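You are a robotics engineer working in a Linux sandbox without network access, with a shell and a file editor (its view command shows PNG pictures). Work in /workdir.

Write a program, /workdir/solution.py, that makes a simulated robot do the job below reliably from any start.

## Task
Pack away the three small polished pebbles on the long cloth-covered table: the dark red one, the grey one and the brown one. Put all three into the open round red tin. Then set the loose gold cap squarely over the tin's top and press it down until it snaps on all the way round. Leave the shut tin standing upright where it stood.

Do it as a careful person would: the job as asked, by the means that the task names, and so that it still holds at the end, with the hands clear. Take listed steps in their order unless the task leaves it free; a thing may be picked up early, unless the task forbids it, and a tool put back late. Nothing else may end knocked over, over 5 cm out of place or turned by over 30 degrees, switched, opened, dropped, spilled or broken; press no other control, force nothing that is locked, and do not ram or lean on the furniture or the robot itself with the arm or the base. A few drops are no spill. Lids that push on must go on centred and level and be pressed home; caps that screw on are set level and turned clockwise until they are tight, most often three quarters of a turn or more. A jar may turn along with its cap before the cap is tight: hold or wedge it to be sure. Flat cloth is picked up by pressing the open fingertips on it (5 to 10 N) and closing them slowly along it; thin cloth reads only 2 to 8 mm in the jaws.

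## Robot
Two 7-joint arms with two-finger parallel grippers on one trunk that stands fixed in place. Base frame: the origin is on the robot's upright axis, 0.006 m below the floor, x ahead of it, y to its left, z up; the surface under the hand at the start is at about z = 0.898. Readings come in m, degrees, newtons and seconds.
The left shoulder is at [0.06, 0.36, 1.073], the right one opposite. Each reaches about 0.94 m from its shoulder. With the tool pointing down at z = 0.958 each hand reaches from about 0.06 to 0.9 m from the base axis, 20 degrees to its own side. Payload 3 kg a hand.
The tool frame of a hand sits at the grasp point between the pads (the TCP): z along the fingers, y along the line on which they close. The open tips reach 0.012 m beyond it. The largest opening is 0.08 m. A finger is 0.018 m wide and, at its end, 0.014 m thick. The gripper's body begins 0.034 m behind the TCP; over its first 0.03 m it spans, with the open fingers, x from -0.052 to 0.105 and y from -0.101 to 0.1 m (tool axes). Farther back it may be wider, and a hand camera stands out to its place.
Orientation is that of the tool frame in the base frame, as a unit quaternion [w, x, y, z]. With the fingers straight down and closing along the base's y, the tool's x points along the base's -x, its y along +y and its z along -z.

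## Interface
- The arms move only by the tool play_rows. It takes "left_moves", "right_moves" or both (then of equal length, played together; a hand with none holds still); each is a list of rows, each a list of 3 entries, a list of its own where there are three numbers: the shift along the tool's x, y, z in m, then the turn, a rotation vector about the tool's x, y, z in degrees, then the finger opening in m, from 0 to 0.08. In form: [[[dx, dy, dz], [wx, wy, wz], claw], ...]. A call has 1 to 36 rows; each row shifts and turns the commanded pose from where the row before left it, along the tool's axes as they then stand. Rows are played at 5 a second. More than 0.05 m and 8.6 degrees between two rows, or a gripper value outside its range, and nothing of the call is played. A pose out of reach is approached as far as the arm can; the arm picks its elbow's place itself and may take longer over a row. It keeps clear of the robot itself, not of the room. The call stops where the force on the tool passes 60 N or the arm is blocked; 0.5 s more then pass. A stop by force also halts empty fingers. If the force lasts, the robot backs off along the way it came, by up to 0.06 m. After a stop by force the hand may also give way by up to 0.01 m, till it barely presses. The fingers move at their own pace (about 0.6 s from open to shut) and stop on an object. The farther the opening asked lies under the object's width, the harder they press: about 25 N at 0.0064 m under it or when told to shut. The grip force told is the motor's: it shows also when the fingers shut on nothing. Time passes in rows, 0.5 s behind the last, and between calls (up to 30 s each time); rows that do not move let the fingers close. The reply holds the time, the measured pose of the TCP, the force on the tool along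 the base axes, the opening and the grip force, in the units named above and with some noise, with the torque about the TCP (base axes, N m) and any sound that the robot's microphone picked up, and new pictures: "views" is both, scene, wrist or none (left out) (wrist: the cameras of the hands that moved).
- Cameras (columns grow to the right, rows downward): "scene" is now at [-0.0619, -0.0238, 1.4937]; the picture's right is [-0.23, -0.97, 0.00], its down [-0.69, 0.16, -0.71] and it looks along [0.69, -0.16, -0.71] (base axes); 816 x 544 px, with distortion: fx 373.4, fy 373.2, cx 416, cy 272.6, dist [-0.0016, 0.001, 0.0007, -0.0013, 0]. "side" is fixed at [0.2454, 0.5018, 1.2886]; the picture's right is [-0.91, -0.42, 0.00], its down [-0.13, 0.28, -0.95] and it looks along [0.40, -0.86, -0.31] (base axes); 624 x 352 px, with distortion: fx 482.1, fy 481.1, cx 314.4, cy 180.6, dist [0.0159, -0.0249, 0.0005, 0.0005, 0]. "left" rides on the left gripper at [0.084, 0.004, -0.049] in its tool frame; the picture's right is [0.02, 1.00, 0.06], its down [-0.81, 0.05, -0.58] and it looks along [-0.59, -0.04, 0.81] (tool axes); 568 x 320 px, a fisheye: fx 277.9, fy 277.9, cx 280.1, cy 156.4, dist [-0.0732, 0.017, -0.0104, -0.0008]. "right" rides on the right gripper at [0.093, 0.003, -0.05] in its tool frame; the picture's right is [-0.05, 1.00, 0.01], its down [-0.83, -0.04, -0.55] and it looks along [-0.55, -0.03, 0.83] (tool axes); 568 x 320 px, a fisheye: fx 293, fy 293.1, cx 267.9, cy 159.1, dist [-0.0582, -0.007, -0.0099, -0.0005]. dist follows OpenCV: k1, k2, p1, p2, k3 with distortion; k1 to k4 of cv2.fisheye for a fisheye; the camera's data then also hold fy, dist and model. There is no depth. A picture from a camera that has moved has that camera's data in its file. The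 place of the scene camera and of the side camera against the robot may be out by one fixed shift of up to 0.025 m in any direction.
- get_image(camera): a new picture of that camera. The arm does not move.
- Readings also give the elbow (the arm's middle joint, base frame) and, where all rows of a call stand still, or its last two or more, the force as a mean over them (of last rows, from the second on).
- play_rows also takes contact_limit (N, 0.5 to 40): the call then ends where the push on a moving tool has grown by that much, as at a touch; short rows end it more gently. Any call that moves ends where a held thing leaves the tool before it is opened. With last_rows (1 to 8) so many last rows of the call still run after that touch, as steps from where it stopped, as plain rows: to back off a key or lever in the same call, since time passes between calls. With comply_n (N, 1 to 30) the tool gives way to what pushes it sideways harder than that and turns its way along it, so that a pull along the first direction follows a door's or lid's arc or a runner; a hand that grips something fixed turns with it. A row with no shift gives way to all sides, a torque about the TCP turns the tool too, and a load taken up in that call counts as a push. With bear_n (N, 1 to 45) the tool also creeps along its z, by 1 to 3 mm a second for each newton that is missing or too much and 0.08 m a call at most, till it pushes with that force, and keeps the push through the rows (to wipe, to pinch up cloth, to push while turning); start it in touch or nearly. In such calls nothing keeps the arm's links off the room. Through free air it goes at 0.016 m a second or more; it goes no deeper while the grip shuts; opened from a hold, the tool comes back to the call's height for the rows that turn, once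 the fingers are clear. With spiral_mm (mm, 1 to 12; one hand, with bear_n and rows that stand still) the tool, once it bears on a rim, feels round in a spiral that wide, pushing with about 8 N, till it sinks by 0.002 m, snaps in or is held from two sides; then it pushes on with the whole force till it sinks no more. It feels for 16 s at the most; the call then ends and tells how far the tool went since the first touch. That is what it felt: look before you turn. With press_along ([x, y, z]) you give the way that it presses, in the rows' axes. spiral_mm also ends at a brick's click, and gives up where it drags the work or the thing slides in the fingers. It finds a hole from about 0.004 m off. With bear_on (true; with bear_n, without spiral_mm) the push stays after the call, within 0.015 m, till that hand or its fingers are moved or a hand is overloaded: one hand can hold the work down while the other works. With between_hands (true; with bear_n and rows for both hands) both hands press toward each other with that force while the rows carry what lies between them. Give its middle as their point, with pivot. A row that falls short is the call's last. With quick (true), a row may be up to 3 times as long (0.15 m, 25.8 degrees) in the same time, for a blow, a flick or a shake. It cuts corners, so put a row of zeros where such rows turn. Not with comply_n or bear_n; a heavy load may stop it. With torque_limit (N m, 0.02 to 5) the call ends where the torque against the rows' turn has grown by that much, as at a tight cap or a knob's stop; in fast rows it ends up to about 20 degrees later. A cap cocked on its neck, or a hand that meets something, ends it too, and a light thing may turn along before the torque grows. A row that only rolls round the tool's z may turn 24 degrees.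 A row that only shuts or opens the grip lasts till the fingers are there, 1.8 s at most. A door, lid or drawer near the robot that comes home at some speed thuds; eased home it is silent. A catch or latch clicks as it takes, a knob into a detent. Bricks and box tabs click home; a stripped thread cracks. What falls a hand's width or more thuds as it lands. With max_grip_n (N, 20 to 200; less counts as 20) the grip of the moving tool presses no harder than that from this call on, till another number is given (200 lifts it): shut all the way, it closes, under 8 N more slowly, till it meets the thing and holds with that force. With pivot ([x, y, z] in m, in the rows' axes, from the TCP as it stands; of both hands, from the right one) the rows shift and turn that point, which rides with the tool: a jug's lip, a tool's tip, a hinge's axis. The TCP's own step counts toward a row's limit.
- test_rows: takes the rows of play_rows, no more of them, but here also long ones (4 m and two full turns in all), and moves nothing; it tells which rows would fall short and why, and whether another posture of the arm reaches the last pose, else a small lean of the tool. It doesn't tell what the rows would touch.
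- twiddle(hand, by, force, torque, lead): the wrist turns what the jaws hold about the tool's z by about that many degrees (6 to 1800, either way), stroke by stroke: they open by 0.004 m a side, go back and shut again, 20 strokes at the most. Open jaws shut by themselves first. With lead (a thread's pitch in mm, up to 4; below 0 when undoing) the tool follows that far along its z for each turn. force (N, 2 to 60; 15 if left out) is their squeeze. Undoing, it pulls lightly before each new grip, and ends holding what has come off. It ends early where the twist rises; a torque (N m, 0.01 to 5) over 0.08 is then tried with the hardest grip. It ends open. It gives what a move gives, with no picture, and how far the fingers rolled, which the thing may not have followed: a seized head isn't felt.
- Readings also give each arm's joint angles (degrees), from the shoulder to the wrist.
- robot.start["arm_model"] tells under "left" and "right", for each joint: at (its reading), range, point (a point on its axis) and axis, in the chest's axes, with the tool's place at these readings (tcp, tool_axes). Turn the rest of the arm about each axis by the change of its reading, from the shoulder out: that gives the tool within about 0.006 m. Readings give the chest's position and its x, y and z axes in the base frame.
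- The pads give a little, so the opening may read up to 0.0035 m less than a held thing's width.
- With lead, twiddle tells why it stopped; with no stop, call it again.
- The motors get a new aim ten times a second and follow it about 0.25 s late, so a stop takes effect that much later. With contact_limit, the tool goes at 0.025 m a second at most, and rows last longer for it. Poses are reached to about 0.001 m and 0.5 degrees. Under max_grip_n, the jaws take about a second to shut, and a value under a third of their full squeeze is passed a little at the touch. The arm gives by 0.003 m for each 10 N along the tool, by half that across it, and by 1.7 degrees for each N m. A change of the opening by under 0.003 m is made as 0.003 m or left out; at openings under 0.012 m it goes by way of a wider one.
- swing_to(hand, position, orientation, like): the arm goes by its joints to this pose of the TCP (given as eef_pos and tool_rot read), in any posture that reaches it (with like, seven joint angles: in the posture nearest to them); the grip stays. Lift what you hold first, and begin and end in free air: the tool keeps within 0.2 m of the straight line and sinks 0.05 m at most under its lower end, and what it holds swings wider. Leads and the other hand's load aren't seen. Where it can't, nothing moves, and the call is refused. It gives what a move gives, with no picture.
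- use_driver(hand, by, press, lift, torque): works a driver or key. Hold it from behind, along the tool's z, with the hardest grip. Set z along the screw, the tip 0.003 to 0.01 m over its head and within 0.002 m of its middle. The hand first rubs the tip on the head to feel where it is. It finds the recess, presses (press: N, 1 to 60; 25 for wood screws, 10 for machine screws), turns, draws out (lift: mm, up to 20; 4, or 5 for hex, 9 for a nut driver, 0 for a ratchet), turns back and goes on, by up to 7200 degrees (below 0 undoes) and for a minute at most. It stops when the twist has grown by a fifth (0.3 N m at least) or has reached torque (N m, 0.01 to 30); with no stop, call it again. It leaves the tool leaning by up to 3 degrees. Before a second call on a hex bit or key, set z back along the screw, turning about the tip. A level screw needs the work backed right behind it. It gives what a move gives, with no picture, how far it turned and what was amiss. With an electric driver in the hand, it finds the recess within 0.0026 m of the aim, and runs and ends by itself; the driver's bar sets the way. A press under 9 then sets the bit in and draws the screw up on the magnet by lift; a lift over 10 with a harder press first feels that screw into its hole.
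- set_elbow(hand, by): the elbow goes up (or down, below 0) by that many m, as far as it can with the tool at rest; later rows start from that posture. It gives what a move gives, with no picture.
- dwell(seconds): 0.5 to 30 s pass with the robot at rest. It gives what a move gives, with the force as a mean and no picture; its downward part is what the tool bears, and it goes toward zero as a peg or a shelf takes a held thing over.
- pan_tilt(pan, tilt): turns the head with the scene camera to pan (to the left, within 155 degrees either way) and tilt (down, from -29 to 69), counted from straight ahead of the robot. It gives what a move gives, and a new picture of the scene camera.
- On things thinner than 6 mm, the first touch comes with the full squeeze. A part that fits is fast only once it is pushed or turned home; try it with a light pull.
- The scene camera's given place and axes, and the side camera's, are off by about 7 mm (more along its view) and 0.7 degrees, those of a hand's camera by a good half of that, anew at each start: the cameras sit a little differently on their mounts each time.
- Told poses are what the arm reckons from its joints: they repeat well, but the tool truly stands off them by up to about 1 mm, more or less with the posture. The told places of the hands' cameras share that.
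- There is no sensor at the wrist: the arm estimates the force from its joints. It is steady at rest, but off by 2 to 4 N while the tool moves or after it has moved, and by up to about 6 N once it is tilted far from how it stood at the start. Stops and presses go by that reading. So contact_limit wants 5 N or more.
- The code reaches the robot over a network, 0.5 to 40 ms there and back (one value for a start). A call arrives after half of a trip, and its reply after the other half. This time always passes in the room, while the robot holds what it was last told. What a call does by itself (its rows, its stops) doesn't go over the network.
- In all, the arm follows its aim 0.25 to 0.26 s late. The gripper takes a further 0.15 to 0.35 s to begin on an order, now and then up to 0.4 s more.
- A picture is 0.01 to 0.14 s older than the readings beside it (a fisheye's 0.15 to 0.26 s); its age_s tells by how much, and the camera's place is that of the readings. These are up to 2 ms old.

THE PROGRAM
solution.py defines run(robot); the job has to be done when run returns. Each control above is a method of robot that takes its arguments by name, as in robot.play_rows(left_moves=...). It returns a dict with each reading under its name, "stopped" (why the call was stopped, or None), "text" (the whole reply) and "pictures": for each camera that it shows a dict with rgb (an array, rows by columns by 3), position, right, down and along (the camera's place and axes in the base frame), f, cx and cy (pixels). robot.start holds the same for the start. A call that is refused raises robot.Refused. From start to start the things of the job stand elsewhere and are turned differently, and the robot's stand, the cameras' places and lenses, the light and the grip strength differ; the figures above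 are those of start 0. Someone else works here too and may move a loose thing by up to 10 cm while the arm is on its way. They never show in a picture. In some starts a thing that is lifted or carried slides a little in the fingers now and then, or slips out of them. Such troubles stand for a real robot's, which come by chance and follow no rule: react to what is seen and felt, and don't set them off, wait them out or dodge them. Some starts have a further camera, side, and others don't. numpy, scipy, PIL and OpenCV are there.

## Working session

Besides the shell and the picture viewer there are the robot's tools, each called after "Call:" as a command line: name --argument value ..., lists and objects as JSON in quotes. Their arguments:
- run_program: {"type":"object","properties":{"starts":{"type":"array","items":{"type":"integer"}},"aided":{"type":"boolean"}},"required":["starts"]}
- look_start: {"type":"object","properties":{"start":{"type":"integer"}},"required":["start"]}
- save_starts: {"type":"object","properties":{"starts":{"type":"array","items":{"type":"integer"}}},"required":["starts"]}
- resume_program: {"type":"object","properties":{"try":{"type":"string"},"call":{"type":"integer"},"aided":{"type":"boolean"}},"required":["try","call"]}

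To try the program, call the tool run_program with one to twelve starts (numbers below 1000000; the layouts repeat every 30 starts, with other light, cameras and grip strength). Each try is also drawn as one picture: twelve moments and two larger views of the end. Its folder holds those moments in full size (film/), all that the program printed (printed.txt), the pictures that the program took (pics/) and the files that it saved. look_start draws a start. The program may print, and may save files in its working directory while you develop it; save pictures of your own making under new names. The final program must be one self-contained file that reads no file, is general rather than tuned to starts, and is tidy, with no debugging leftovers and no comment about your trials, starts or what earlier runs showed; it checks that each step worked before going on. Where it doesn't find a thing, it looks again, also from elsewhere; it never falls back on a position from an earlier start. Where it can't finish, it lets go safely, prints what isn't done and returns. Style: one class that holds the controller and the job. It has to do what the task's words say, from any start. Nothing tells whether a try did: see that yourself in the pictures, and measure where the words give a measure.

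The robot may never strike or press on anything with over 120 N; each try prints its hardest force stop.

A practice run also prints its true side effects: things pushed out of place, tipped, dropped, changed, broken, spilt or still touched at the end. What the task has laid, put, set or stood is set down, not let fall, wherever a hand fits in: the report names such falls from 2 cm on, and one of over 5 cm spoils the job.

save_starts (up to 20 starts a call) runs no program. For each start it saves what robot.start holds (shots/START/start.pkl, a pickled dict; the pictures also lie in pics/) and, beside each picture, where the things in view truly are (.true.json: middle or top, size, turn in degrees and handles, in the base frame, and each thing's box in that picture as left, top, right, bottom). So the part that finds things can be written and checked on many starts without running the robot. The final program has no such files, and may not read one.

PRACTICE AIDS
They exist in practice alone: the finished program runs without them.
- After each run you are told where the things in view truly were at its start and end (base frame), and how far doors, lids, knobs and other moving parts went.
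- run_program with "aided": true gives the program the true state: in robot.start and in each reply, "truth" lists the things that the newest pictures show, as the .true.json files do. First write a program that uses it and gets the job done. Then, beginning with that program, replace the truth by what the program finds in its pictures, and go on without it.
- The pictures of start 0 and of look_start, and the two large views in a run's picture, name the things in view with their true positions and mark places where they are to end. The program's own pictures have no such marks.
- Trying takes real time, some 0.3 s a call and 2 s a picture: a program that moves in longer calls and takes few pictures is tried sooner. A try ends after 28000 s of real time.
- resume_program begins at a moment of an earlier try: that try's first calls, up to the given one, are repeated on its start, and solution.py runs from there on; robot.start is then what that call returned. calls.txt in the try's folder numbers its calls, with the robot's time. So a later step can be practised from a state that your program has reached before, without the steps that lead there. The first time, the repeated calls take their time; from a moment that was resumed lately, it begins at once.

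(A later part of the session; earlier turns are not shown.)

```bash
                labels = cv2.connectedComponents((lift > share * contrast).astype(np.uint8))[1]
                patch = labels == labels[peak]
                away = cv2.distanceTransform((~patch).astype(np.uint8), cv2.DIST_L2, 3) * step
                peaks[away < 0.006] = 0
                spots = points[patch][:, :2]
                narrow, long = 4 * np.sqrt(np.linalg.eigvalsh(np.cov(spots.T)))
                rim = (away > 0.005) & (away < 0.016)
                plain = np.mean((cloth[rim] > 0) | (np.abs(red[rim]) < 0.06 * pale[rim]))
                tint = np.median(red[patch]) / (np.median(pale[patch]) + 0.1)
                if 0.013 < narrow and 0.018 < long < 0.045 and (tint > 0.12) == (kind == "reddish") and plain > 0.5:
                    shape = np.exp(-(np.log(np.sqrt(narrow * long) / 0.024) / 0.45) ** 2) * min(1, 1.5 * narrow / long)
                    found.append(SimpleNamespace(
                        kind=kind, top=np.append(spots.mean(0), self.table + self.PEBBLE_HEIGHT), radius=long / 2,
                        height=self.PEBBLE_HEIGHT, outline=spots - spots.mean(0), lost=False, contrast=contrast,
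                        score=contrast * shape * plain * (0.5 + 0.5 * cloth[rim].mean()), dbg=(narrow, long, tint, plain)))
        return sorted(found, key=lambda pebble: -pebble.score)

    @staticmethod
    def apart(first, second):
        return np.linalg.norm(first.top[:2] - second.top[:2])

    def list_pebbles(self, views):
        """Notes the likeliest pebbles of the kinds still wanted, leaving out spots where the jaws met nothing."""
        found = [p for p in self.find_pebbles(views, self.FIELD)
                 if sum(np.linalg.norm(p.top[:2] - spot) < 0.01 for spot in self.missed) < 2]
        self.pebbles = [p for kind, count in self.wanted.items() for p in [q for q in found if q.kind == kind][:count]]

    # ---- Looking about

    def survey(self, shift=0.0):
        """Views of the table from several sides, by both hands."""
        views = []
        for hand in sorted(self.SIDES, key=lambda h: h != self.hand):
            self.park()
            self.use(hand)
            self.grip(self.OPEN)
            side = self.SIDES[hand]
            for x, y, z, yaw, pitch in ((0.46, 0.24, 0.3, 0, -12), (0.6, 0.18, 0.25, 0, -15), (0.6, 0.08, 0.22, 70, 0),
                                        (0.56, 0.02, 0.17, 0, -10), (0.62, 0.16, 0.22, -110, 0)):
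                self.move(self.within_reach((x - shift, side * y, self.table + z, side * yaw, pitch)), 0.04)
                views.append(self.look())
        return views

    def look_around(self, point):
        """Two views from higher up of the surroundings of a point."""
        views = []
        self.rise()
        pose = self.at_height(self.placed(self.pose(), point), self.table + 0.23)
        pose[4] = min(pose[4], -15)
        for shift in (0.02, -0.06):
            moved = self.within_reach(pose + (*(shift * self.axes(pose)[:2, 0]), 0, 0, 0))
            moved[:2] -= self.wall[:2] * max(0, moved[:2] @ self.wall[:2] - self.wall[2] + 0.2)
            self.travel(self.within_reach(moved))
            views.append(self.look())
        return views

    def refind(self, thing, views, reach):
        """Brings a thing's place up to date from the views; False if they do not show it within reach of the old."""
        field = self.around(thing.top, reach + 0.06)
        if thing.kind == "tin":
            found = self.find_tin(views, field)
        elif thing.kind == "cap":
            found = self.find_cap(views, field)
        else:
            others = [p for p in self.pebbles if p is not thing and not p.lost]
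            alike = [p for p in self.find_pebbles(views, field)
                     if p.kind == thing.kind and self.apart(p, thing) < reach
                     and (self.apart(p, thing) < 0.012 or p.score > 0.7 * thing.score)
                     and all(self.apart(p, other) > 0.015 for other in others)]
            found = min(alike, key=lambda p: self.apart(p, thing) > 0.012, default=None)
        if found:
            vars(thing).update({k: v for k, v in vars(found).items() if k not in ("score", "contrast")})
        return bool(found)

    def search(self, thing):
        """Looks for a thing that is not where it was."""
        if not self.held:
            self.rise()
            self.grip(self.OPEN)
        if not self.refind(thing, self.look_around(thing.top), 0.2):
            thing.lost = True
            raise RuntimeError(f"the {thing.kind} thing is not to be seen near its last place")

    def get_bearings(self):
        """Finds the table, calibrates the cameras on it and finds the things."""
        height = min(place[2] for place, _ in self.aim.values())
        views = []
        for x, y, pitch in ((0.46, 0.22, -12), (0.38, 0.34, 0)):
            for self.hand, side in sorted(self.SIDES.items(), key=lambda item: item[1] * self.aim[item[0]][0][1]):
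                self.move((x, side * y, height, 0, pitch), 0.04)
                views.append(self.look())
        self.hand = None
        self.balance(views)
        self.table = self.sweep_table(views, height - np.arange(0.12, 0.6, 0.008))
        views = self.survey()
        self.balance(views)
        self.calibrate(views, (0.003, 0.0025, 0.0015))
        self.take_stock(views)
        self.feel_table()
        self.calibrate(views, (0.0025, 0.0015, 0.0012))
        self.tin = self.cap = None
        self.take_stock(views)

    def take_stock(self, views):
        """Finds everything anew in the views of a survey."""
        if self.wall is None:
            self.map_table(views)
        tin = self.find_tin(views, self.FIELD)
        if not tin:
            raise RuntimeError("the open tin was not found")
        self.tin = tin
        self.cap = self.find_cap(views, self.FIELD)
        self.list_pebbles(views)
        self.map_table(views)
E
cat > dev/t6.py <<'E'
import sys,glob,time; sys.path.insert(0,'dev')
from geo import *
from main import *
np.set_printoptions(precision=2,suppress=True,linewidth=200)
class Fake:
    def get_image(s,camera): return {'pictures':{camera:s.p}}
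def err(t,T,n):
    if not t: return 'NONE'
    return '%s r%.2f h%.1f %s'%((t.top-[*T[n]['centre'][:2],T[n]['foot_top_z'][1]])*1e3,t.radius*1e3,t.height*1e3,t.quality)
for f in sorted(glob.glob('runs/006*/data.pkl')):
    D=pickle.load(open(f,'rb')); T=D['T']; z0=T['lid']['foot_top_z'][0]
    R=Fake(); R.start=dict(D['views'][0]['now'],arm_model=D['model']); s=PebblePacker(R)
    V=[]
    for v in D['views']:
        if v['cam'] in s.SIDES and v['tag'] not in('start','P'):
            s.hand=v['cam']; s.now=v['now']; R.p=v; w=s.look(); w.tag=v['tag']; V.append(w)
    S=V[:10]; t=time.time()
    s.balance(S); s.table=z0; s.table_felt=True; s.calibrate(S,(0.003,0.0025,0.0015,0.0012)); t1=time.time()
    s.take_stock(S); t2=time.time()
    print(f,'t %.1f %.1f'%(t1-t,t2-t1),'front',s.front,'wall',s.wall, 'D',T['tea tin']['size'][0],T['lid']['size'])
    print('  tin',err(s.tin,T,'tea tin'),' cap',err(s.cap,T,'lid'))
    names=[n for n in T if 'pebble' in n]
    def pe(p):
        n=min(names,key=lambda n:np.linalg.norm(p.top[:2]-T[n]['centre'][:2])); d=p.top[:2]-T[n]['centre'][:2]
        return '%s %s s%.2f c%.2f %s'%(p.kind[:3],(n[:4]+' %.1f'%(np.linalg.norm(d)*1e3)) if np.linalg.norm(d)<0.015 else 'FALSE%s'%p.top[:2],p.score,p.contrast,np.array(p.dbg)*[1e3,1e3,1,1])
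    F=s.find_pebbles(S,s.FIELD)
    for k,c in(('reddish',3),('grey',2)): print('  ',' | '.join(pe(p) for p in [p for p in F if p.kind==k][:c]))
    for v in V[10:]:
        if v.tag.startswith('tea'): print('     tin',err(s.find_tin([v],s.around(s.tin.top,0.2)),T,'tea tin'))
        elif v.tag.startswith('lid'): print('     cap',err(s.find_cap([v],s.around(s.cap.top,0.2)),T,'lid'))
    s.robot=None; pickle.dump((s,V,T),open(f.replace('data','cal'),'wb'))
E
python3 dev/t6.py
```

```text
runs/006_start12/data.pkl t 3.2 3.9 front [-1.    0.03 -0.53] wall [1.   0.   0.98] D 0.07 [0.077, 0.075, 0.018]
  tin [ 0.55  0.63 -0.58] r35.37 h93.4 (362, 362, 0.25)  cap [-1.55  1.83  2.27] r36.97 h17.6 (125, 125, 0.21)
   red garn 0.3 s0.38 c0.43 [25.75 30.77  0.25  1.  ] | red jasp 3.1 s0.34 c0.43 [25.37 35.32  0.29  1.  ] | red FALSE[0.56 0.47] s0.10 c0.21 [21.78 44.89  0.19  0.94]
   gre quar 0.2 s1.71 c2.15 [21.02 33.67 -0.02  1.  ] | gre FALSE[0.77 0.61] s1.37 c1.70 [20.28 35.49  0.05  1.  ]
     tin [ 1.7  -0.05 -1.28] r35.18 h92.7 (72, 72, 0.2)
     tin [ 0.29 -0.77 -1.49] r35.13 h92.5 (69, 69, 0.16)
     cap [0.49 1.96 2.54] r37.01 h17.6 (56, 58, 0.12)
     cap [-0.98  1.95  1.02] r36.98 h17.6 (54, 54, 0.12)
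runs/006_start13/data.pkl t 3.3 3.9 front [-1.    0.1  -0.51] wall [1.   0.   0.95] D 0.064 [0.07, 0.068, 0.016]
  tin [-0.6   0.98 -0.43] r32.47 h84.5 (169, 169, 0.22)  cap [-1.14  0.03  0.56] r34.08 h15.8 (117, 117, 0.13)
   red jasp 0.8 s0.47 c0.49 [23.16 29.36  0.35  1.  ] | red garn 2.5 s0.46 c0.48 [22.52 31.51  0.28  1.  ]
   gre quar 1.6 s1.55 c1.56 [19.4  27.05 -0.    1.  ] | gre FALSE[0.68 0.04] s1.01 c1.01 [20.11 27.6   0.01  1.  ]
     cap [-0.33  1.87 -2.17] r34.06 h15.8 (51, 52, 0.09)
     cap [-1.97  1.85 -1.41] r34.07 h15.8 (47, 49, 0.13)
     tin [-2.56  1.49 -0.7 ] r32.36 h84.3 (70, 70, 0.22)
runs/006_start14/data.pkl t 3.0 3.9 front [-1.    0.07 -0.45] wall [ 1.   -0.04  0.91] D 0.07 [0.077, 0.075, 0.018]
  tin [ 0.12  0.79 -0.43] r35.14 h93.6 (413, 451, 0.42)  cap [-1.84  0.68  1.46] r37.27 h17.6 (149, 149, 0.16)
   red garn 3.3 s0.49 c0.49 [21.91 28.37  0.36  1.  ] | red jasp 0.9 s0.37 c0.40 [26.02 29.31  0.32  1.  ] | red FALSE[0.89 0.6 ] s0.09 c0.27 [37.08 38.22  0.23  0.97]
   gre quar 3.9 s1.90 c1.93 [20.09 25.91 -0.    1.  ] | gre FALSE[0.7  0.51] s1.19 c2.67 [30.07 36.89  0.09  0.83]
     cap [-0.43  1.49  0.79] r37.28 h17.6 (61, 61, 0.14)
     cap [-1.36  0.85  0.67] r37.28 h17.6 (56, 57, 0.08)
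     tin [ 0.58  1.16 -0.45] r35.12 h93.5 (72, 72, 0.17)
     tin [-1.28  0.92 -0.49] r35.11 h93.5 (72, 72, 0.17)
runs/006_start2/data.pkl t 3.0 4.3 front [-1.   -0.03 -0.49] wall [1.   0.05 0.94] D 0.068 [0.075, 0.073, 0.018]
  tin [0.79 0.15 0.21] r34.13 h91.2 (385, 395, 0.35)  cap [-0.44 -0.36  1.52] r36.09 h17.1 (189, 189, 0.2)
   red jasp 0.4 s0.47 c0.48 [24.71 27.19  0.33  1.  ] | red garn 1.5 s0.28 c0.29 [23.08 30.6   0.32  1.  ] | red FALSE[0.79 0.61] s0.18 c0.34 [13.66 38.09  0.78  1.  ]
   gre quar 2.3 s1.93 c1.93 [19.92 28.32 -0.01  1.  ] | gre FALSE[0.72 0.55] s0.99 c2.32 [21.13 40.94  0.1   0.77]
     cap [-0.56 -0.3   2.11] r36.12 h17.2 (55, 58, 0.13)
     cap [-0.7  -0.93  1.88] r36.12 h17.2 (48, 49, 0.09)
     tin [0.01 0.58 0.36] r34.16 h91.4 (72, 72, 0.18)
     tin [-0.46 -0.22  0.3 ] r34.15 h91.3 (72, 72, 0.11)
runs/006_start4/data.pkl t 2.8 4.1 front [-0.99 -0.1  -0.49] wall [0.99 0.11 0.89] D 0.055 [0.06, 0.059, 0.014]
  tin [-0.02 -0.62 -0.55] r27.93 h73.4 (282, 282, 0.29)  cap [0.52 0.44 1.14] r29.19 h14.6 (315, 315, 0.19)
   red garn 1.3 s0.48 c0.48 [20.5  27.65  0.42  1.  ] | red jasp 1.5 s0.46 c0.49 [24.75 29.31  0.33  1.  ] | red FALSE[0.48 0.61] s0.07 c0.18 [13.71 19.4   0.17  0.89]
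   gre quar 1.6 s2.16 c2.19 [23.68 26.77 -0.02  1.  ] | gre FALSE[0.54 0.17] s0.70 c0.89 [17.03 21.93 -0.    1.  ]
     tin [ 1.08 -0.25 -0.91] r27.78 h73.1 (72, 72, 0.13)
     tin [-0.25 -0.89 -1.1 ] r27.71 h72.9 (72, 72, 0.13)
     cap [0.7  0.54 0.41] r29.17 h14.6 (62, 64, 0.14)
     cap [0.11 0.74 0.75] r29.18 h14.6 (51, 53, 0.16)
runs/006_start7/data.pkl t 3.3 4.1 front [-1.   -0.06 -0.53] wall [1.   0.1  0.95] D 0.064 [0.07, 0.068, 0.016]
  tin [1.13 0.77 0.1 ] r32.14 h85.1 (333, 336, 0.36)  cap [-0.82  0.56  1.47] r33.94 h16.6 (208, 209, 0.17)
   red jasp 1.0 s0.39 c0.42 [24.66 29.23  0.31  0.99] | red garn 3.1 s0.38 c0.40 [24.18 29.4   0.27  1.  ] | red FALSE[0.52 0.48] s0.11 c0.21 [20.28 41.53  0.15  0.92]
   gre quar 1.7 s1.29 c1.31 [19.21 29.18 -0.02  1.  ] | gre FALSE[0.76 0.58] s0.89 c1.66 [25.46 38.5   0.07  0.84]
     cap [-1.19 -0.62 -0.31] r33.91 h16.6 (55, 56, 0.15)
     tin [ 1.27  1.35 -0.52] r31.95 h84.5 (72, 72, 0.16)
     tin [-1.28  0.66 -0.69] r31.89 h84.3 (70, 71, 0.16)
```

```bash
cd /workdir && wc -l dev/main.py && sed -n 1,420p dev/main.py
```

```text
786 dev/main.py
"""Packs three pebbles into a tin and presses the tin's cap on."""
from types import SimpleNamespace

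import cv2
import numpy as np
from scipy.optimize import least_squares
from scipy.spatial.transform import Rotation


class PebblePacker:
    """The controller and the job.

    A pose is (x, y, z, yaw, pitch) of the TCP, in m and degrees; its jaws always close level.
    A thing is an upright cylinder: kind, top (the middle of its top), radius, height and up.
    Colours are scaled so that white is neutral and the green of the cloth's green is 1.
    A step that did not work raises RuntimeError; the job then looks again and repeats it.
    """

    SIDES = {"left": 1, "right": -1}
    UP = np.array([0.0, 0.0, 1.0])
    OPEN = 0.08
    TIP = 0.012
    FINGER = 0.018
    FINGERS_ACROSS = 0.043
    FIELD = np.array([[0.36, -0.62], [1.08, 0.62]])
    CELL = 0.01
    TIN_HEIGHT_PER_RADIUS = 2.68
    CAP_HEIGHT_PER_RADIUS = 0.48
    PEBBLE_HEIGHT = 0.019
    HARDEST_PRESS = 50.0

    def __init__(self, robot):
        self.robot = robot
        self.now = robot.start
        self.arms = {hand: self.read_arm(robot.start["arm_model"][hand]) for hand in self.SIDES}
        self.aim = {hand: self.measured(hand) for hand in self.SIDES}
        self.claw = dict.fromkeys(self.SIDES, self.OPEN)
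        self.mount = {hand: np.zeros(6) for hand in self.SIDES}
        self.gain = {}
        self.hand = None
        self.held = None
        self.table = None
        self.table_felt = False
        self.front = self.wall = self.relief = None
        self.tin = self.cap = None
        self.pebbles = []
        self.wanted = {"reddish": 2, "grey": 1}
        self.least_contrast = {"reddish": 0.16, "grey": 0.8}
        self.missed = []
        self.snapped = False

    # ---- Moving the arms

    def read_arm(self, model):
        points = np.array(model["point"])
        along = np.array(model["tool_axes"][2])
        wrist = np.array(model["tcp"]) - points[5]
        turns = np.sort(-np.sign(along @ model["axis"][6]) * np.array(model["range"][6]))
        return SimpleNamespace(
            shoulder=points[1] + self.now["chest position"],
            length=np.linalg.norm(points[3] - points[1]) + np.linalg.norm(points[5] - points[3]),
            hand=wrist @ along, crank=np.linalg.norm(np.cross(wrist, along)), turns=turns)

    @staticmethod
    def axes(pose):
        angles = np.asarray(pose, float)[..., 3:] * (1, -1)
        return Rotation.from_euler("ZY", angles, degrees=True).as_matrix() * (-1, 1, -1)

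    @staticmethod
    def placed(pose, place):
        return np.concatenate([place, pose[3:]])

    @staticmethod
    def at_height(pose, z):
        return np.array([pose[0], pose[1], z, pose[3], pose[4]])

    def measured(self, hand):
        w, x, y, z = self.now[hand + "_tool_rot"]
        return np.array(self.now[hand + "_eef_pos"]), Rotation.from_quat([x, y, z, w]).as_matrix()

    def width(self):
        return self.now[self.hand + "_grip_width"]

    def force(self):
        return np.array(self.now[self.hand + "_contact_force"])

    def bearing(self, hand, place):
        away = np.asarray(place)[..., :2] - self.arms[hand].shoulder[:2]
        return np.degrees(np.arctan2(away[..., 1], away[..., 0]))

    def pose(self, hand=None):
        """The commanded pose, its yaw counted the way the wrist is wound."""
        hand = hand or self.hand
        place, axes = self.aim[hand]
        yaw, pitch, _ = Rotation.from_matrix(axes * (-1, 1, -1)).as_euler("ZYX", degrees=True)
        middle = self.bearing(hand, place) + self.arms[hand].turns.mean()
        return np.array([*place, middle + (yaw - middle + 180) % 360 - 180, -pitch])

    def play(self, rows, **options):
        """Plays rows with the working hand; False if they were stopped."""
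        for first in range(0, len(rows), 36):
            self.now = self.robot.play_rows(**{self.hand + "_moves": rows[first:first + 36]}, **options)
            self.snapped |= "snap" in str(self.now.get("heard"))
            if self.now["stopped"]:
                self.aim[self.hand] = self.measured(self.hand)
                break
        if self.held and (self.width() < 0.5 * self.held.radius or "left the tool" in str(self.now["stopped"])):
            lost, self.held = self.held, None
            lost.top[:2] = self.measured(self.hand)[0][:2]
            lost.lost = True
            raise RuntimeError(f"the {lost.kind} thing slipped out of the fingers")
        return not self.now["stopped"]

    def rest(self, count):
        return [[[0, 0, 0], [0, 0, 0], self.claw[self.hand]]] * count

    @staticmethod
    def line(start, end, step=0.03):
        count = int(max(np.linalg.norm((end - start)[:3]) / step, np.linalg.norm((end - start)[3:]) / 7)) + 1
        return np.linspace(start, end, count + 1)[1:]

    def follow(self, poses, pressing=False, **options):
        """Takes the working hand through the poses; False if it did not get to the last."""
        place, axes = self.aim[self.hand]
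        rows = []
        for pose in poses:
            turn = Rotation.from_matrix(axes.T @ self.axes(pose)).as_rotvec(degrees=True)
            turn /= max(1, np.linalg.norm(turn) / 8.5)
            rows.append([((pose[:3] - place) @ axes).tolist(), turn.tolist(), self.claw[self.hand]])
            place, axes = pose[:3], axes @ Rotation.from_rotvec(turn, degrees=True).as_matrix()
        self.aim[self.hand] = place, axes
        if not self.play(rows + self.rest(2), **options):
            return False
        reached, turned = self.measured(self.hand)
        if not pressing and (np.linalg.norm(reached - place) > 0.005 or np.abs(turned - axes).max() > 0.04):
            self.aim[self.hand] = reached, turned
            return False
        return True

    def move(self, pose, step=0.03, **options):
        return self.follow(self.line(self.pose(), np.asarray(pose, float), step), **options)

    def creep(self, pose, step=0.005, limit=8):
        """A slow move that ends at a touch; False if it did."""
        return self.move(pose, step, contact_limit=limit)

    def settle(self, pose, tolerance=0.0003):
        """Trims what the joints' friction left between the tool and the pose."""
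        for _ in range(4):
            error = self.measured(self.hand)[0] - pose[:3]
            if np.linalg.norm(error[:2]) < tolerance and abs(error[2]) < 0.001:
                return
            self.aim[self.hand] = pose[:3] + 0.8 * error, self.aim[self.hand][1]
            self.move(pose)

    def grip(self, opening):
        self.claw[self.hand] = float(min(opening, self.OPEN))
        for _ in range(4):
            before = self.width()
            self.play(self.rest(2))
            if abs(self.width() - self.claw[self.hand]) < 0.001 or abs(self.width() - before) < 0.0005:
                return

    def let_go(self, gap):
        self.held = None
        self.grip(self.width() + gap)

    # ---- Choosing poses and ways

    def links(self, hand, poses):
        """For each pose: the wrist's place, and the reach that the arm has to spare."""
        arm, along = self.arms[hand], self.axes(poses)[..., 2]
        out = poses[..., :3] - arm.hand * along - arm.shoulder
        across = out - along * (out * along).sum(-1, keepdims=True)
        out = out - arm.crank * across / np.linalg.norm(across, axis=-1, keepdims=True)
        return arm.shoulder + out, arm.length - np.linalg.norm(out, axis=-1)

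    def balls(self, hand, poses, opening):
        """Middles and radii of balls that cover the fingers (the first four), hand, camera and forearm."""
        tool = [(0, side * (opening / 2 + y), z, r) for side in (-1, 1)
                for y, z, r in ((0.008, 0.002, 0.01), (0.016, -0.02, 0.014))]
        tool += [(x, y, z, 0.018) for x in (-0.013, 0.013) for z in (-0.052, -0.085)
                 for y in np.linspace(-0.085, 0.085, 9)]
        tool += [(-0.036, 0, -0.066, 0.021), (0.06, 0, -0.085, 0.014), (0.098, 0, -0.061, 0.028),
                 (0, 0, -0.14, 0.06), (0, 0, -0.207, 0.06)]
        tool = np.array(tool)
        wrist = self.links(hand, poses)[0][:, None]
        forearm = wrist + np.linspace(0, 0.36, 5)[:, None] * (self.arms[hand].shoulder + 0.12 * self.UP - wrist)
        middles = poses[:, None, :3] + tool[:, :3] @ self.axes(poses).transpose(0, 2, 1)
        return np.concatenate([middles, forearm], 1), np.append(tool[:, 3], [0.065] * 5)

    def things(self):
        return [t for t in (self.tin, self.cap, *self.pebbles) if t and t is not self.held and not t.lost]

    def clearance(self, hand, poses, opening, spared=()):
        """For each pose: the least gap to table, wall and things, and how deep it dips into other clutter."""
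        middles, radii = self.balls(hand, poses, opening)
        gaps = [(middles[..., 2] - radii - self.table)[:, 4:],
                self.wall[2] - middles[..., :2] @ self.wall[:2] - radii - 0.008]
        for thing in self.things():
            if not any(thing is other for other in spared):
                beside = np.linalg.norm(middles[..., :2] - thing.top[:2], axis=-1) - thing.radius
                above = middles[..., 2] - thing.top[2]
                gaps.append(np.hypot(np.maximum(beside, 0), np.maximum(above, 0)) - radii)
        cells = np.rint((middles[..., :2] - self.FIELD[0]) / self.CELL).astype(int)
        cells = np.clip(cells, 0, np.array(self.relief.shape) - 1)
        dips = self.table + self.relief[cells[..., 0], cells[..., 1]] - (middles[..., 2] - radii)
        return np.concatenate(gaps, 1).min(1), np.maximum(dips, 0).max(1)

    def tip_depth(self, pitch):
        """How far the lowest edge of the fingertips lies under the TCP."""
        pitch = np.radians(np.abs(pitch))
        return self.TIP * np.cos(pitch) + self.FINGER / 2 * np.sin(pitch)

    def travel_height(self):
        return self.table + (self.tin.height if self.tin else 0.11) + 0.05

    def choices(self, hand, point, opening, spared=()):
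        """All poses with the fingertips' lowest edge level with the point, and what speaks against each."""
        low, high = self.arms[hand].turns + (15, -15) + self.bearing(hand, point)
        yaw, pitch = (a.ravel() for a in np.meshgrid(np.linspace(low, high, 50), np.arange(-45.0, 16, 5)))
        poses = np.column_stack([np.tile(point[:2], (len(yaw), 1)), point[2] + self.tip_depth(pitch), yaw, pitch])
        raised = poses.copy()
        raised[:, 2] = np.maximum(self.travel_height(), poses[:, 2] + 0.02)
        spare = np.minimum(self.links(hand, poses)[1], self.links(hand, raised)[1])
        gap, dip = self.clearance(hand, poses, opening, spared)
        cost = (np.abs(pitch) / 12 + np.maximum(pitch, 0) / 12 + np.abs(yaw - self.pose(hand)[3]) / 200
                + 100 * np.maximum(0.025 - spare, 0) + 300 * np.maximum(0.015 - gap, 0)
                + 60 * dip + 0.3 * (hand != self.hand))
        return poses, np.where((spare > 0.004) & (gap > 0.001), cost, np.inf)

    def best_pose(self, hands, point, opening, spared=()):
        options = []
        for hand in hands:
            poses, cost = self.choices(hand, point, opening, spared)
            options.append((cost.min(), hand, poses[cost.argmin()]))
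        cost, hand, pose = min(options, key=lambda option: option[0])
        if np.isinf(cost):
            raise RuntimeError(f"no hand gets to {np.round(point, 3)}")
        return hand, pose

    def plan_grasp(self, thing):
        """Hand, pose and opening to take a thing with, and whether that hand then gets it to the tin."""
        is_cap = thing.kind == "cap"
        point = np.append(thing.top[:2], max(thing.top[2] - thing.height, self.table) + 0.0025)
        options = []
        for hand in self.SIDES:
            ends, end_cost = self.choices(hand, self.tin.top - 0.01 * is_cap * self.UP, 0.03, (thing, self.tin))
            for opening in (self.OPEN,) if is_cap else (0.052, 0.04):
                poses, cost = self.choices(hand, point, opening, (thing,))
                if is_cap:
                    onward = np.where(poses[:, 4, None] == ends[:, 4], end_cost, np.inf).min(1)
                else:
                    onward = np.full(len(poses), 0.3 * end_cost.min())
                    widths = np.ptp(thing.outline @ self.axes(poses)[:, :2, 1].T, axis=0)
                    cost = cost + 300 * (widths - widths.min()) + 1.0 * (opening < 0.05)
                cost = cost + np.minimum(onward, 9)
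                best = cost.argmin()
                options.append((cost[best], hand, poses[best], opening, onward[best] < 9))
        cost, *plan = min(options, key=lambda option: option[0])
        if np.isinf(cost):
            raise RuntimeError(f"no hand gets at the {thing.kind} thing")
        return plan

    def within_reach(self, pose):
        """The pose, drawn toward the shoulder as far as it has to be."""
        pose = np.array(pose, float)
        for _ in range(40):
            if self.links(self.hand, pose)[1] > 0.003:
                break
            pose[:2] += 0.01 * (self.arms[self.hand].shoulder[:2] - pose[:2])
        return pose

    def rise(self):
        if self.pose()[2] < self.travel_height() - 0.003:
            self.move(self.within_reach(self.at_height(self.pose(), self.travel_height())), 0.02)

    def travel(self, pose):
        """Goes over everything on the table to above the pose; turns in the open if there is no room on the way."""
        self.rise()
        start, end = self.pose(), self.at_height(pose, max(pose[2], self.travel_height()))
        way = self.line(start, end)
        gaps = self.clearance(self.hand, np.vstack([start, way]), self.claw[self.hand])[0]
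        if self.links(self.hand, way)[1].min() < 0.003 or gaps.min() < min(0.015, gaps[0], gaps[-1]) - 0.002:
            y = 0.12 * self.SIDES[self.hand]
            turn_at = (-(self.front[2] - 0.1 - self.front[1] * y) / -self.front[0], y, self.travel_height() + 0.02)
            stops = [start, self.placed(start, turn_at), self.placed(end, turn_at), end]
            way = [self.within_reach(p) for a, b in zip(stops, stops[1:]) for p in self.line(a, b)]
        if not self.follow(way):
            raise RuntimeError("the hand did not get where it was sent")

    def park(self):
        if self.hand:
            self.rise()
            side = self.SIDES[self.hand]
            if self.pose()[0] > 0.63 or side * self.pose()[1] < 0:
                self.move(self.placed(self.pose(), (0.52, 0.2 * side, self.table + 0.22)), 0.04)
            self.move((0.38, 0.34 * side, self.table + 0.3, 0, 0), 0.04)
            self.hand = None

    def use(self, hand):
        if hand != self.hand:
            self.park()
            self.hand = hand

    def free_spot(self):
        """A point on bare cloth, well away from all things, as near to both shoulders as may be."""
        points = self.grid(self.FIELD, self.CELL, self.table)
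        bare = (self.relief == 0) & self.on_table(points)
        room = cv2.distanceTransform(bare.astype(np.uint8), cv2.DIST_L2, 3) * self.CELL
        for thing in self.things():
            away = np.linalg.norm(points[..., :2] - thing.top[:2], axis=-1)
            room = np.minimum(room, away - thing.radius - thing.height)
        far = np.max([np.linalg.norm(points - arm.shoulder, axis=-1) for arm in self.arms.values()], 0)
        return points.reshape(-1, 3)[np.argmin(far + 20 * np.maximum(0.07 - room, 0))]

    # ---- Cameras

    def look(self):
        """A picture of the working hand's camera, with its fingers masked."""
        picture = self.robot.get_image(camera=self.hand)["pictures"][self.hand]
        axes = Rotation.from_matrix(np.column_stack([picture[k] for k in ("right", "down", "along")])).as_matrix()
        view = SimpleNamespace(
            hand=self.hand, image=picture["rgb"].astype(np.float32), place=np.array(picture["position"]), axes=axes,
            focal=(picture["f"], picture["fy"]), centre=(picture["cx"], picture["cy"]),
            lens=[*picture["dist"][3::-1], 1], clear=np.ones(picture["rgb"].shape[:2], np.float32))
        place, tool = self.measured(self.hand)
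        profile = ((-0.004, 0.016), (0.021, 0.016), (0.034, -0.02), (0.034, -0.035), (0.0, -0.035))
        for side in (-1, 1):
            corners = np.array([(x, side * (self.width() / 2 + y), z) for x in (-0.013, 0.013) for y, z in profile])
            pixels = self.project(view, place + corners @ tool.T, np.pi)
            cv2.fillConvexPoly(view.clear, cv2.convexHull(pixels.astype(np.int32)), 0)
        return view

    def frame(self, view):
        """The camera's place and axes, corrected for how it sits on its mount."""
        error = self.mount[view.hand]
        return view.place + view.axes @ error[:3], view.axes @ Rotation.from_rotvec(error[3:]).as_matrix()

    def project(self, view, points, widest=1.03):
        eye, axes = self.frame(view)
        local = ((points - eye) @ axes).astype(np.float32)
        off = np.hypot(local[..., 0], local[..., 1]) + 1e-9
        angle = np.arctan2(off, local[..., 2])
        bent = np.where(angle < widest, angle * np.polyval(view.lens, np.minimum(angle, 1.15) ** 2), 20)
        return (local[..., :2] * (bent / off)[..., None] * view.focal + view.centre).astype(np.float32)

    def sample(self, view, points):
        """The colours that a view has at a grid of points, and which of the points it shows."""
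        pixels = self.project(view, points)
        colour = cv2.remap(view.image, pixels, None, cv2.INTER_LINEAR, borderMode=cv2.BORDER_REPLICATE)
        return colour * self.gain[view.hand], cv2.remap(view.clear, pixels, None, cv2.INTER_LINEAR) > 0.99

    def detail(self, view, points):
        """Pixels per metre of a level plane at the points."""
        away = self.frame(view)[0] - points
        return view.focal[0] * away[..., 2] / (away ** 2).sum(-1)

    @staticmethod
    def grid(field, step, z):
        x, y = np.meshgrid(*(np.arange(low, high, step) for low, high in zip(*field)), indexing="ij")
        return np.dstack([x, y, np.full_like(x, z)])

    @staticmethod
    def around(point, reach):
        return np.array([point[:2] - reach, point[:2] + reach])

    @staticmethod
    def blur(image, sigma):
        return cv2.GaussianBlur(image.astype(np.float32), (0, 0), sigma)

    def balance(self, views):
        """Sets each camera's colour gains from the white things and the green cloth that it sees."""
        for hand in self.SIDES:
            colours = np.vstack([self.blur(v.image, 1)[::3, ::3].reshape(-1, 3) for v in views if v.hand == hand])
            least, most = colours.min(1), colours.max(1)
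            pale = (most < 250) & (least > 0.7 * most)
            white = np.median(colours[pale & (least > 0.6 * np.percentile(least[pale], 99))], 0)
            colours = colours / white
            green = np.median(colours[self.is_green(colours) & (colours[:, 1] > 0.1), 1])
            self.gain[hand] = (1 / (white * green)).astype(np.float32)

    @staticmethod
    def is_green(colour):
        r, g, b = np.moveaxis(colour, -1, 0)
        return (g > 1.3 * b) & (g > 1.02 * r)

    @staticmethod
    def is_cloth(colour):
        r, g, b = np.moveaxis(colour, -1, 0)
        return (r < 1.08 * g + 0.1) & (b < g + 0.3) & (g < 2.3)

    @staticmethod
    def likeness(kind, colour):
        """From 0 to 1: how much colours are the tin's red or the cap's gold."""
        r, g, b = np.moveaxis(colour, -1, 0)
        if kind == "tin":
            return np.clip((r - 1.8 * np.maximum(g, b)) / (0.3 * r + 0.05), 0, 1)
        return np.clip(np.min([(r - 0.98 * g) / 0.14, (1.9 * g - r) / 0.3, (0.78 * g - b) / 0.15], 0) / (g + 0.2), 0, 1)

    # ---- The table, and how the cameras sit

    def texture(self, view, points, step):
        colour, seen = self.sample(view, points)
        grey, weight = np.log(colour.sum(2) + 1), seen.astype(np.float32)
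        fine, wide = (self.blur(grey * weight, s) / (self.blur(weight, s) + 1e-6) for s in (1, 6))
        return (fine - wide) * weight, seen & self.is_cloth(self.blur(colour, 0.003 / step))

    def sweep_table(self, views, heights):
        """The height at which the views agree best on the cloth's pattern."""
        scores = []
        for z in heights:
            points = self.grid(self.FIELD + ((0.14, 0), (0, 0)), 0.005, z)
            maps = [np.clip(t, -0.2, 0.2) * usable for t, usable in (self.texture(v, points, 0.005) for v in views)]
            scores.append((sum(maps) ** 2).sum() / (sum((m ** 2).sum() for m in maps) + 1e-9))
        return heights[np.argmax(scores)]

    def match(self, views, step):
        """Spots of the cloth's pattern in two views each: the views' numbers and the rays in their cameras."""
        points = self.grid(self.FIELD, step, self.table)
```

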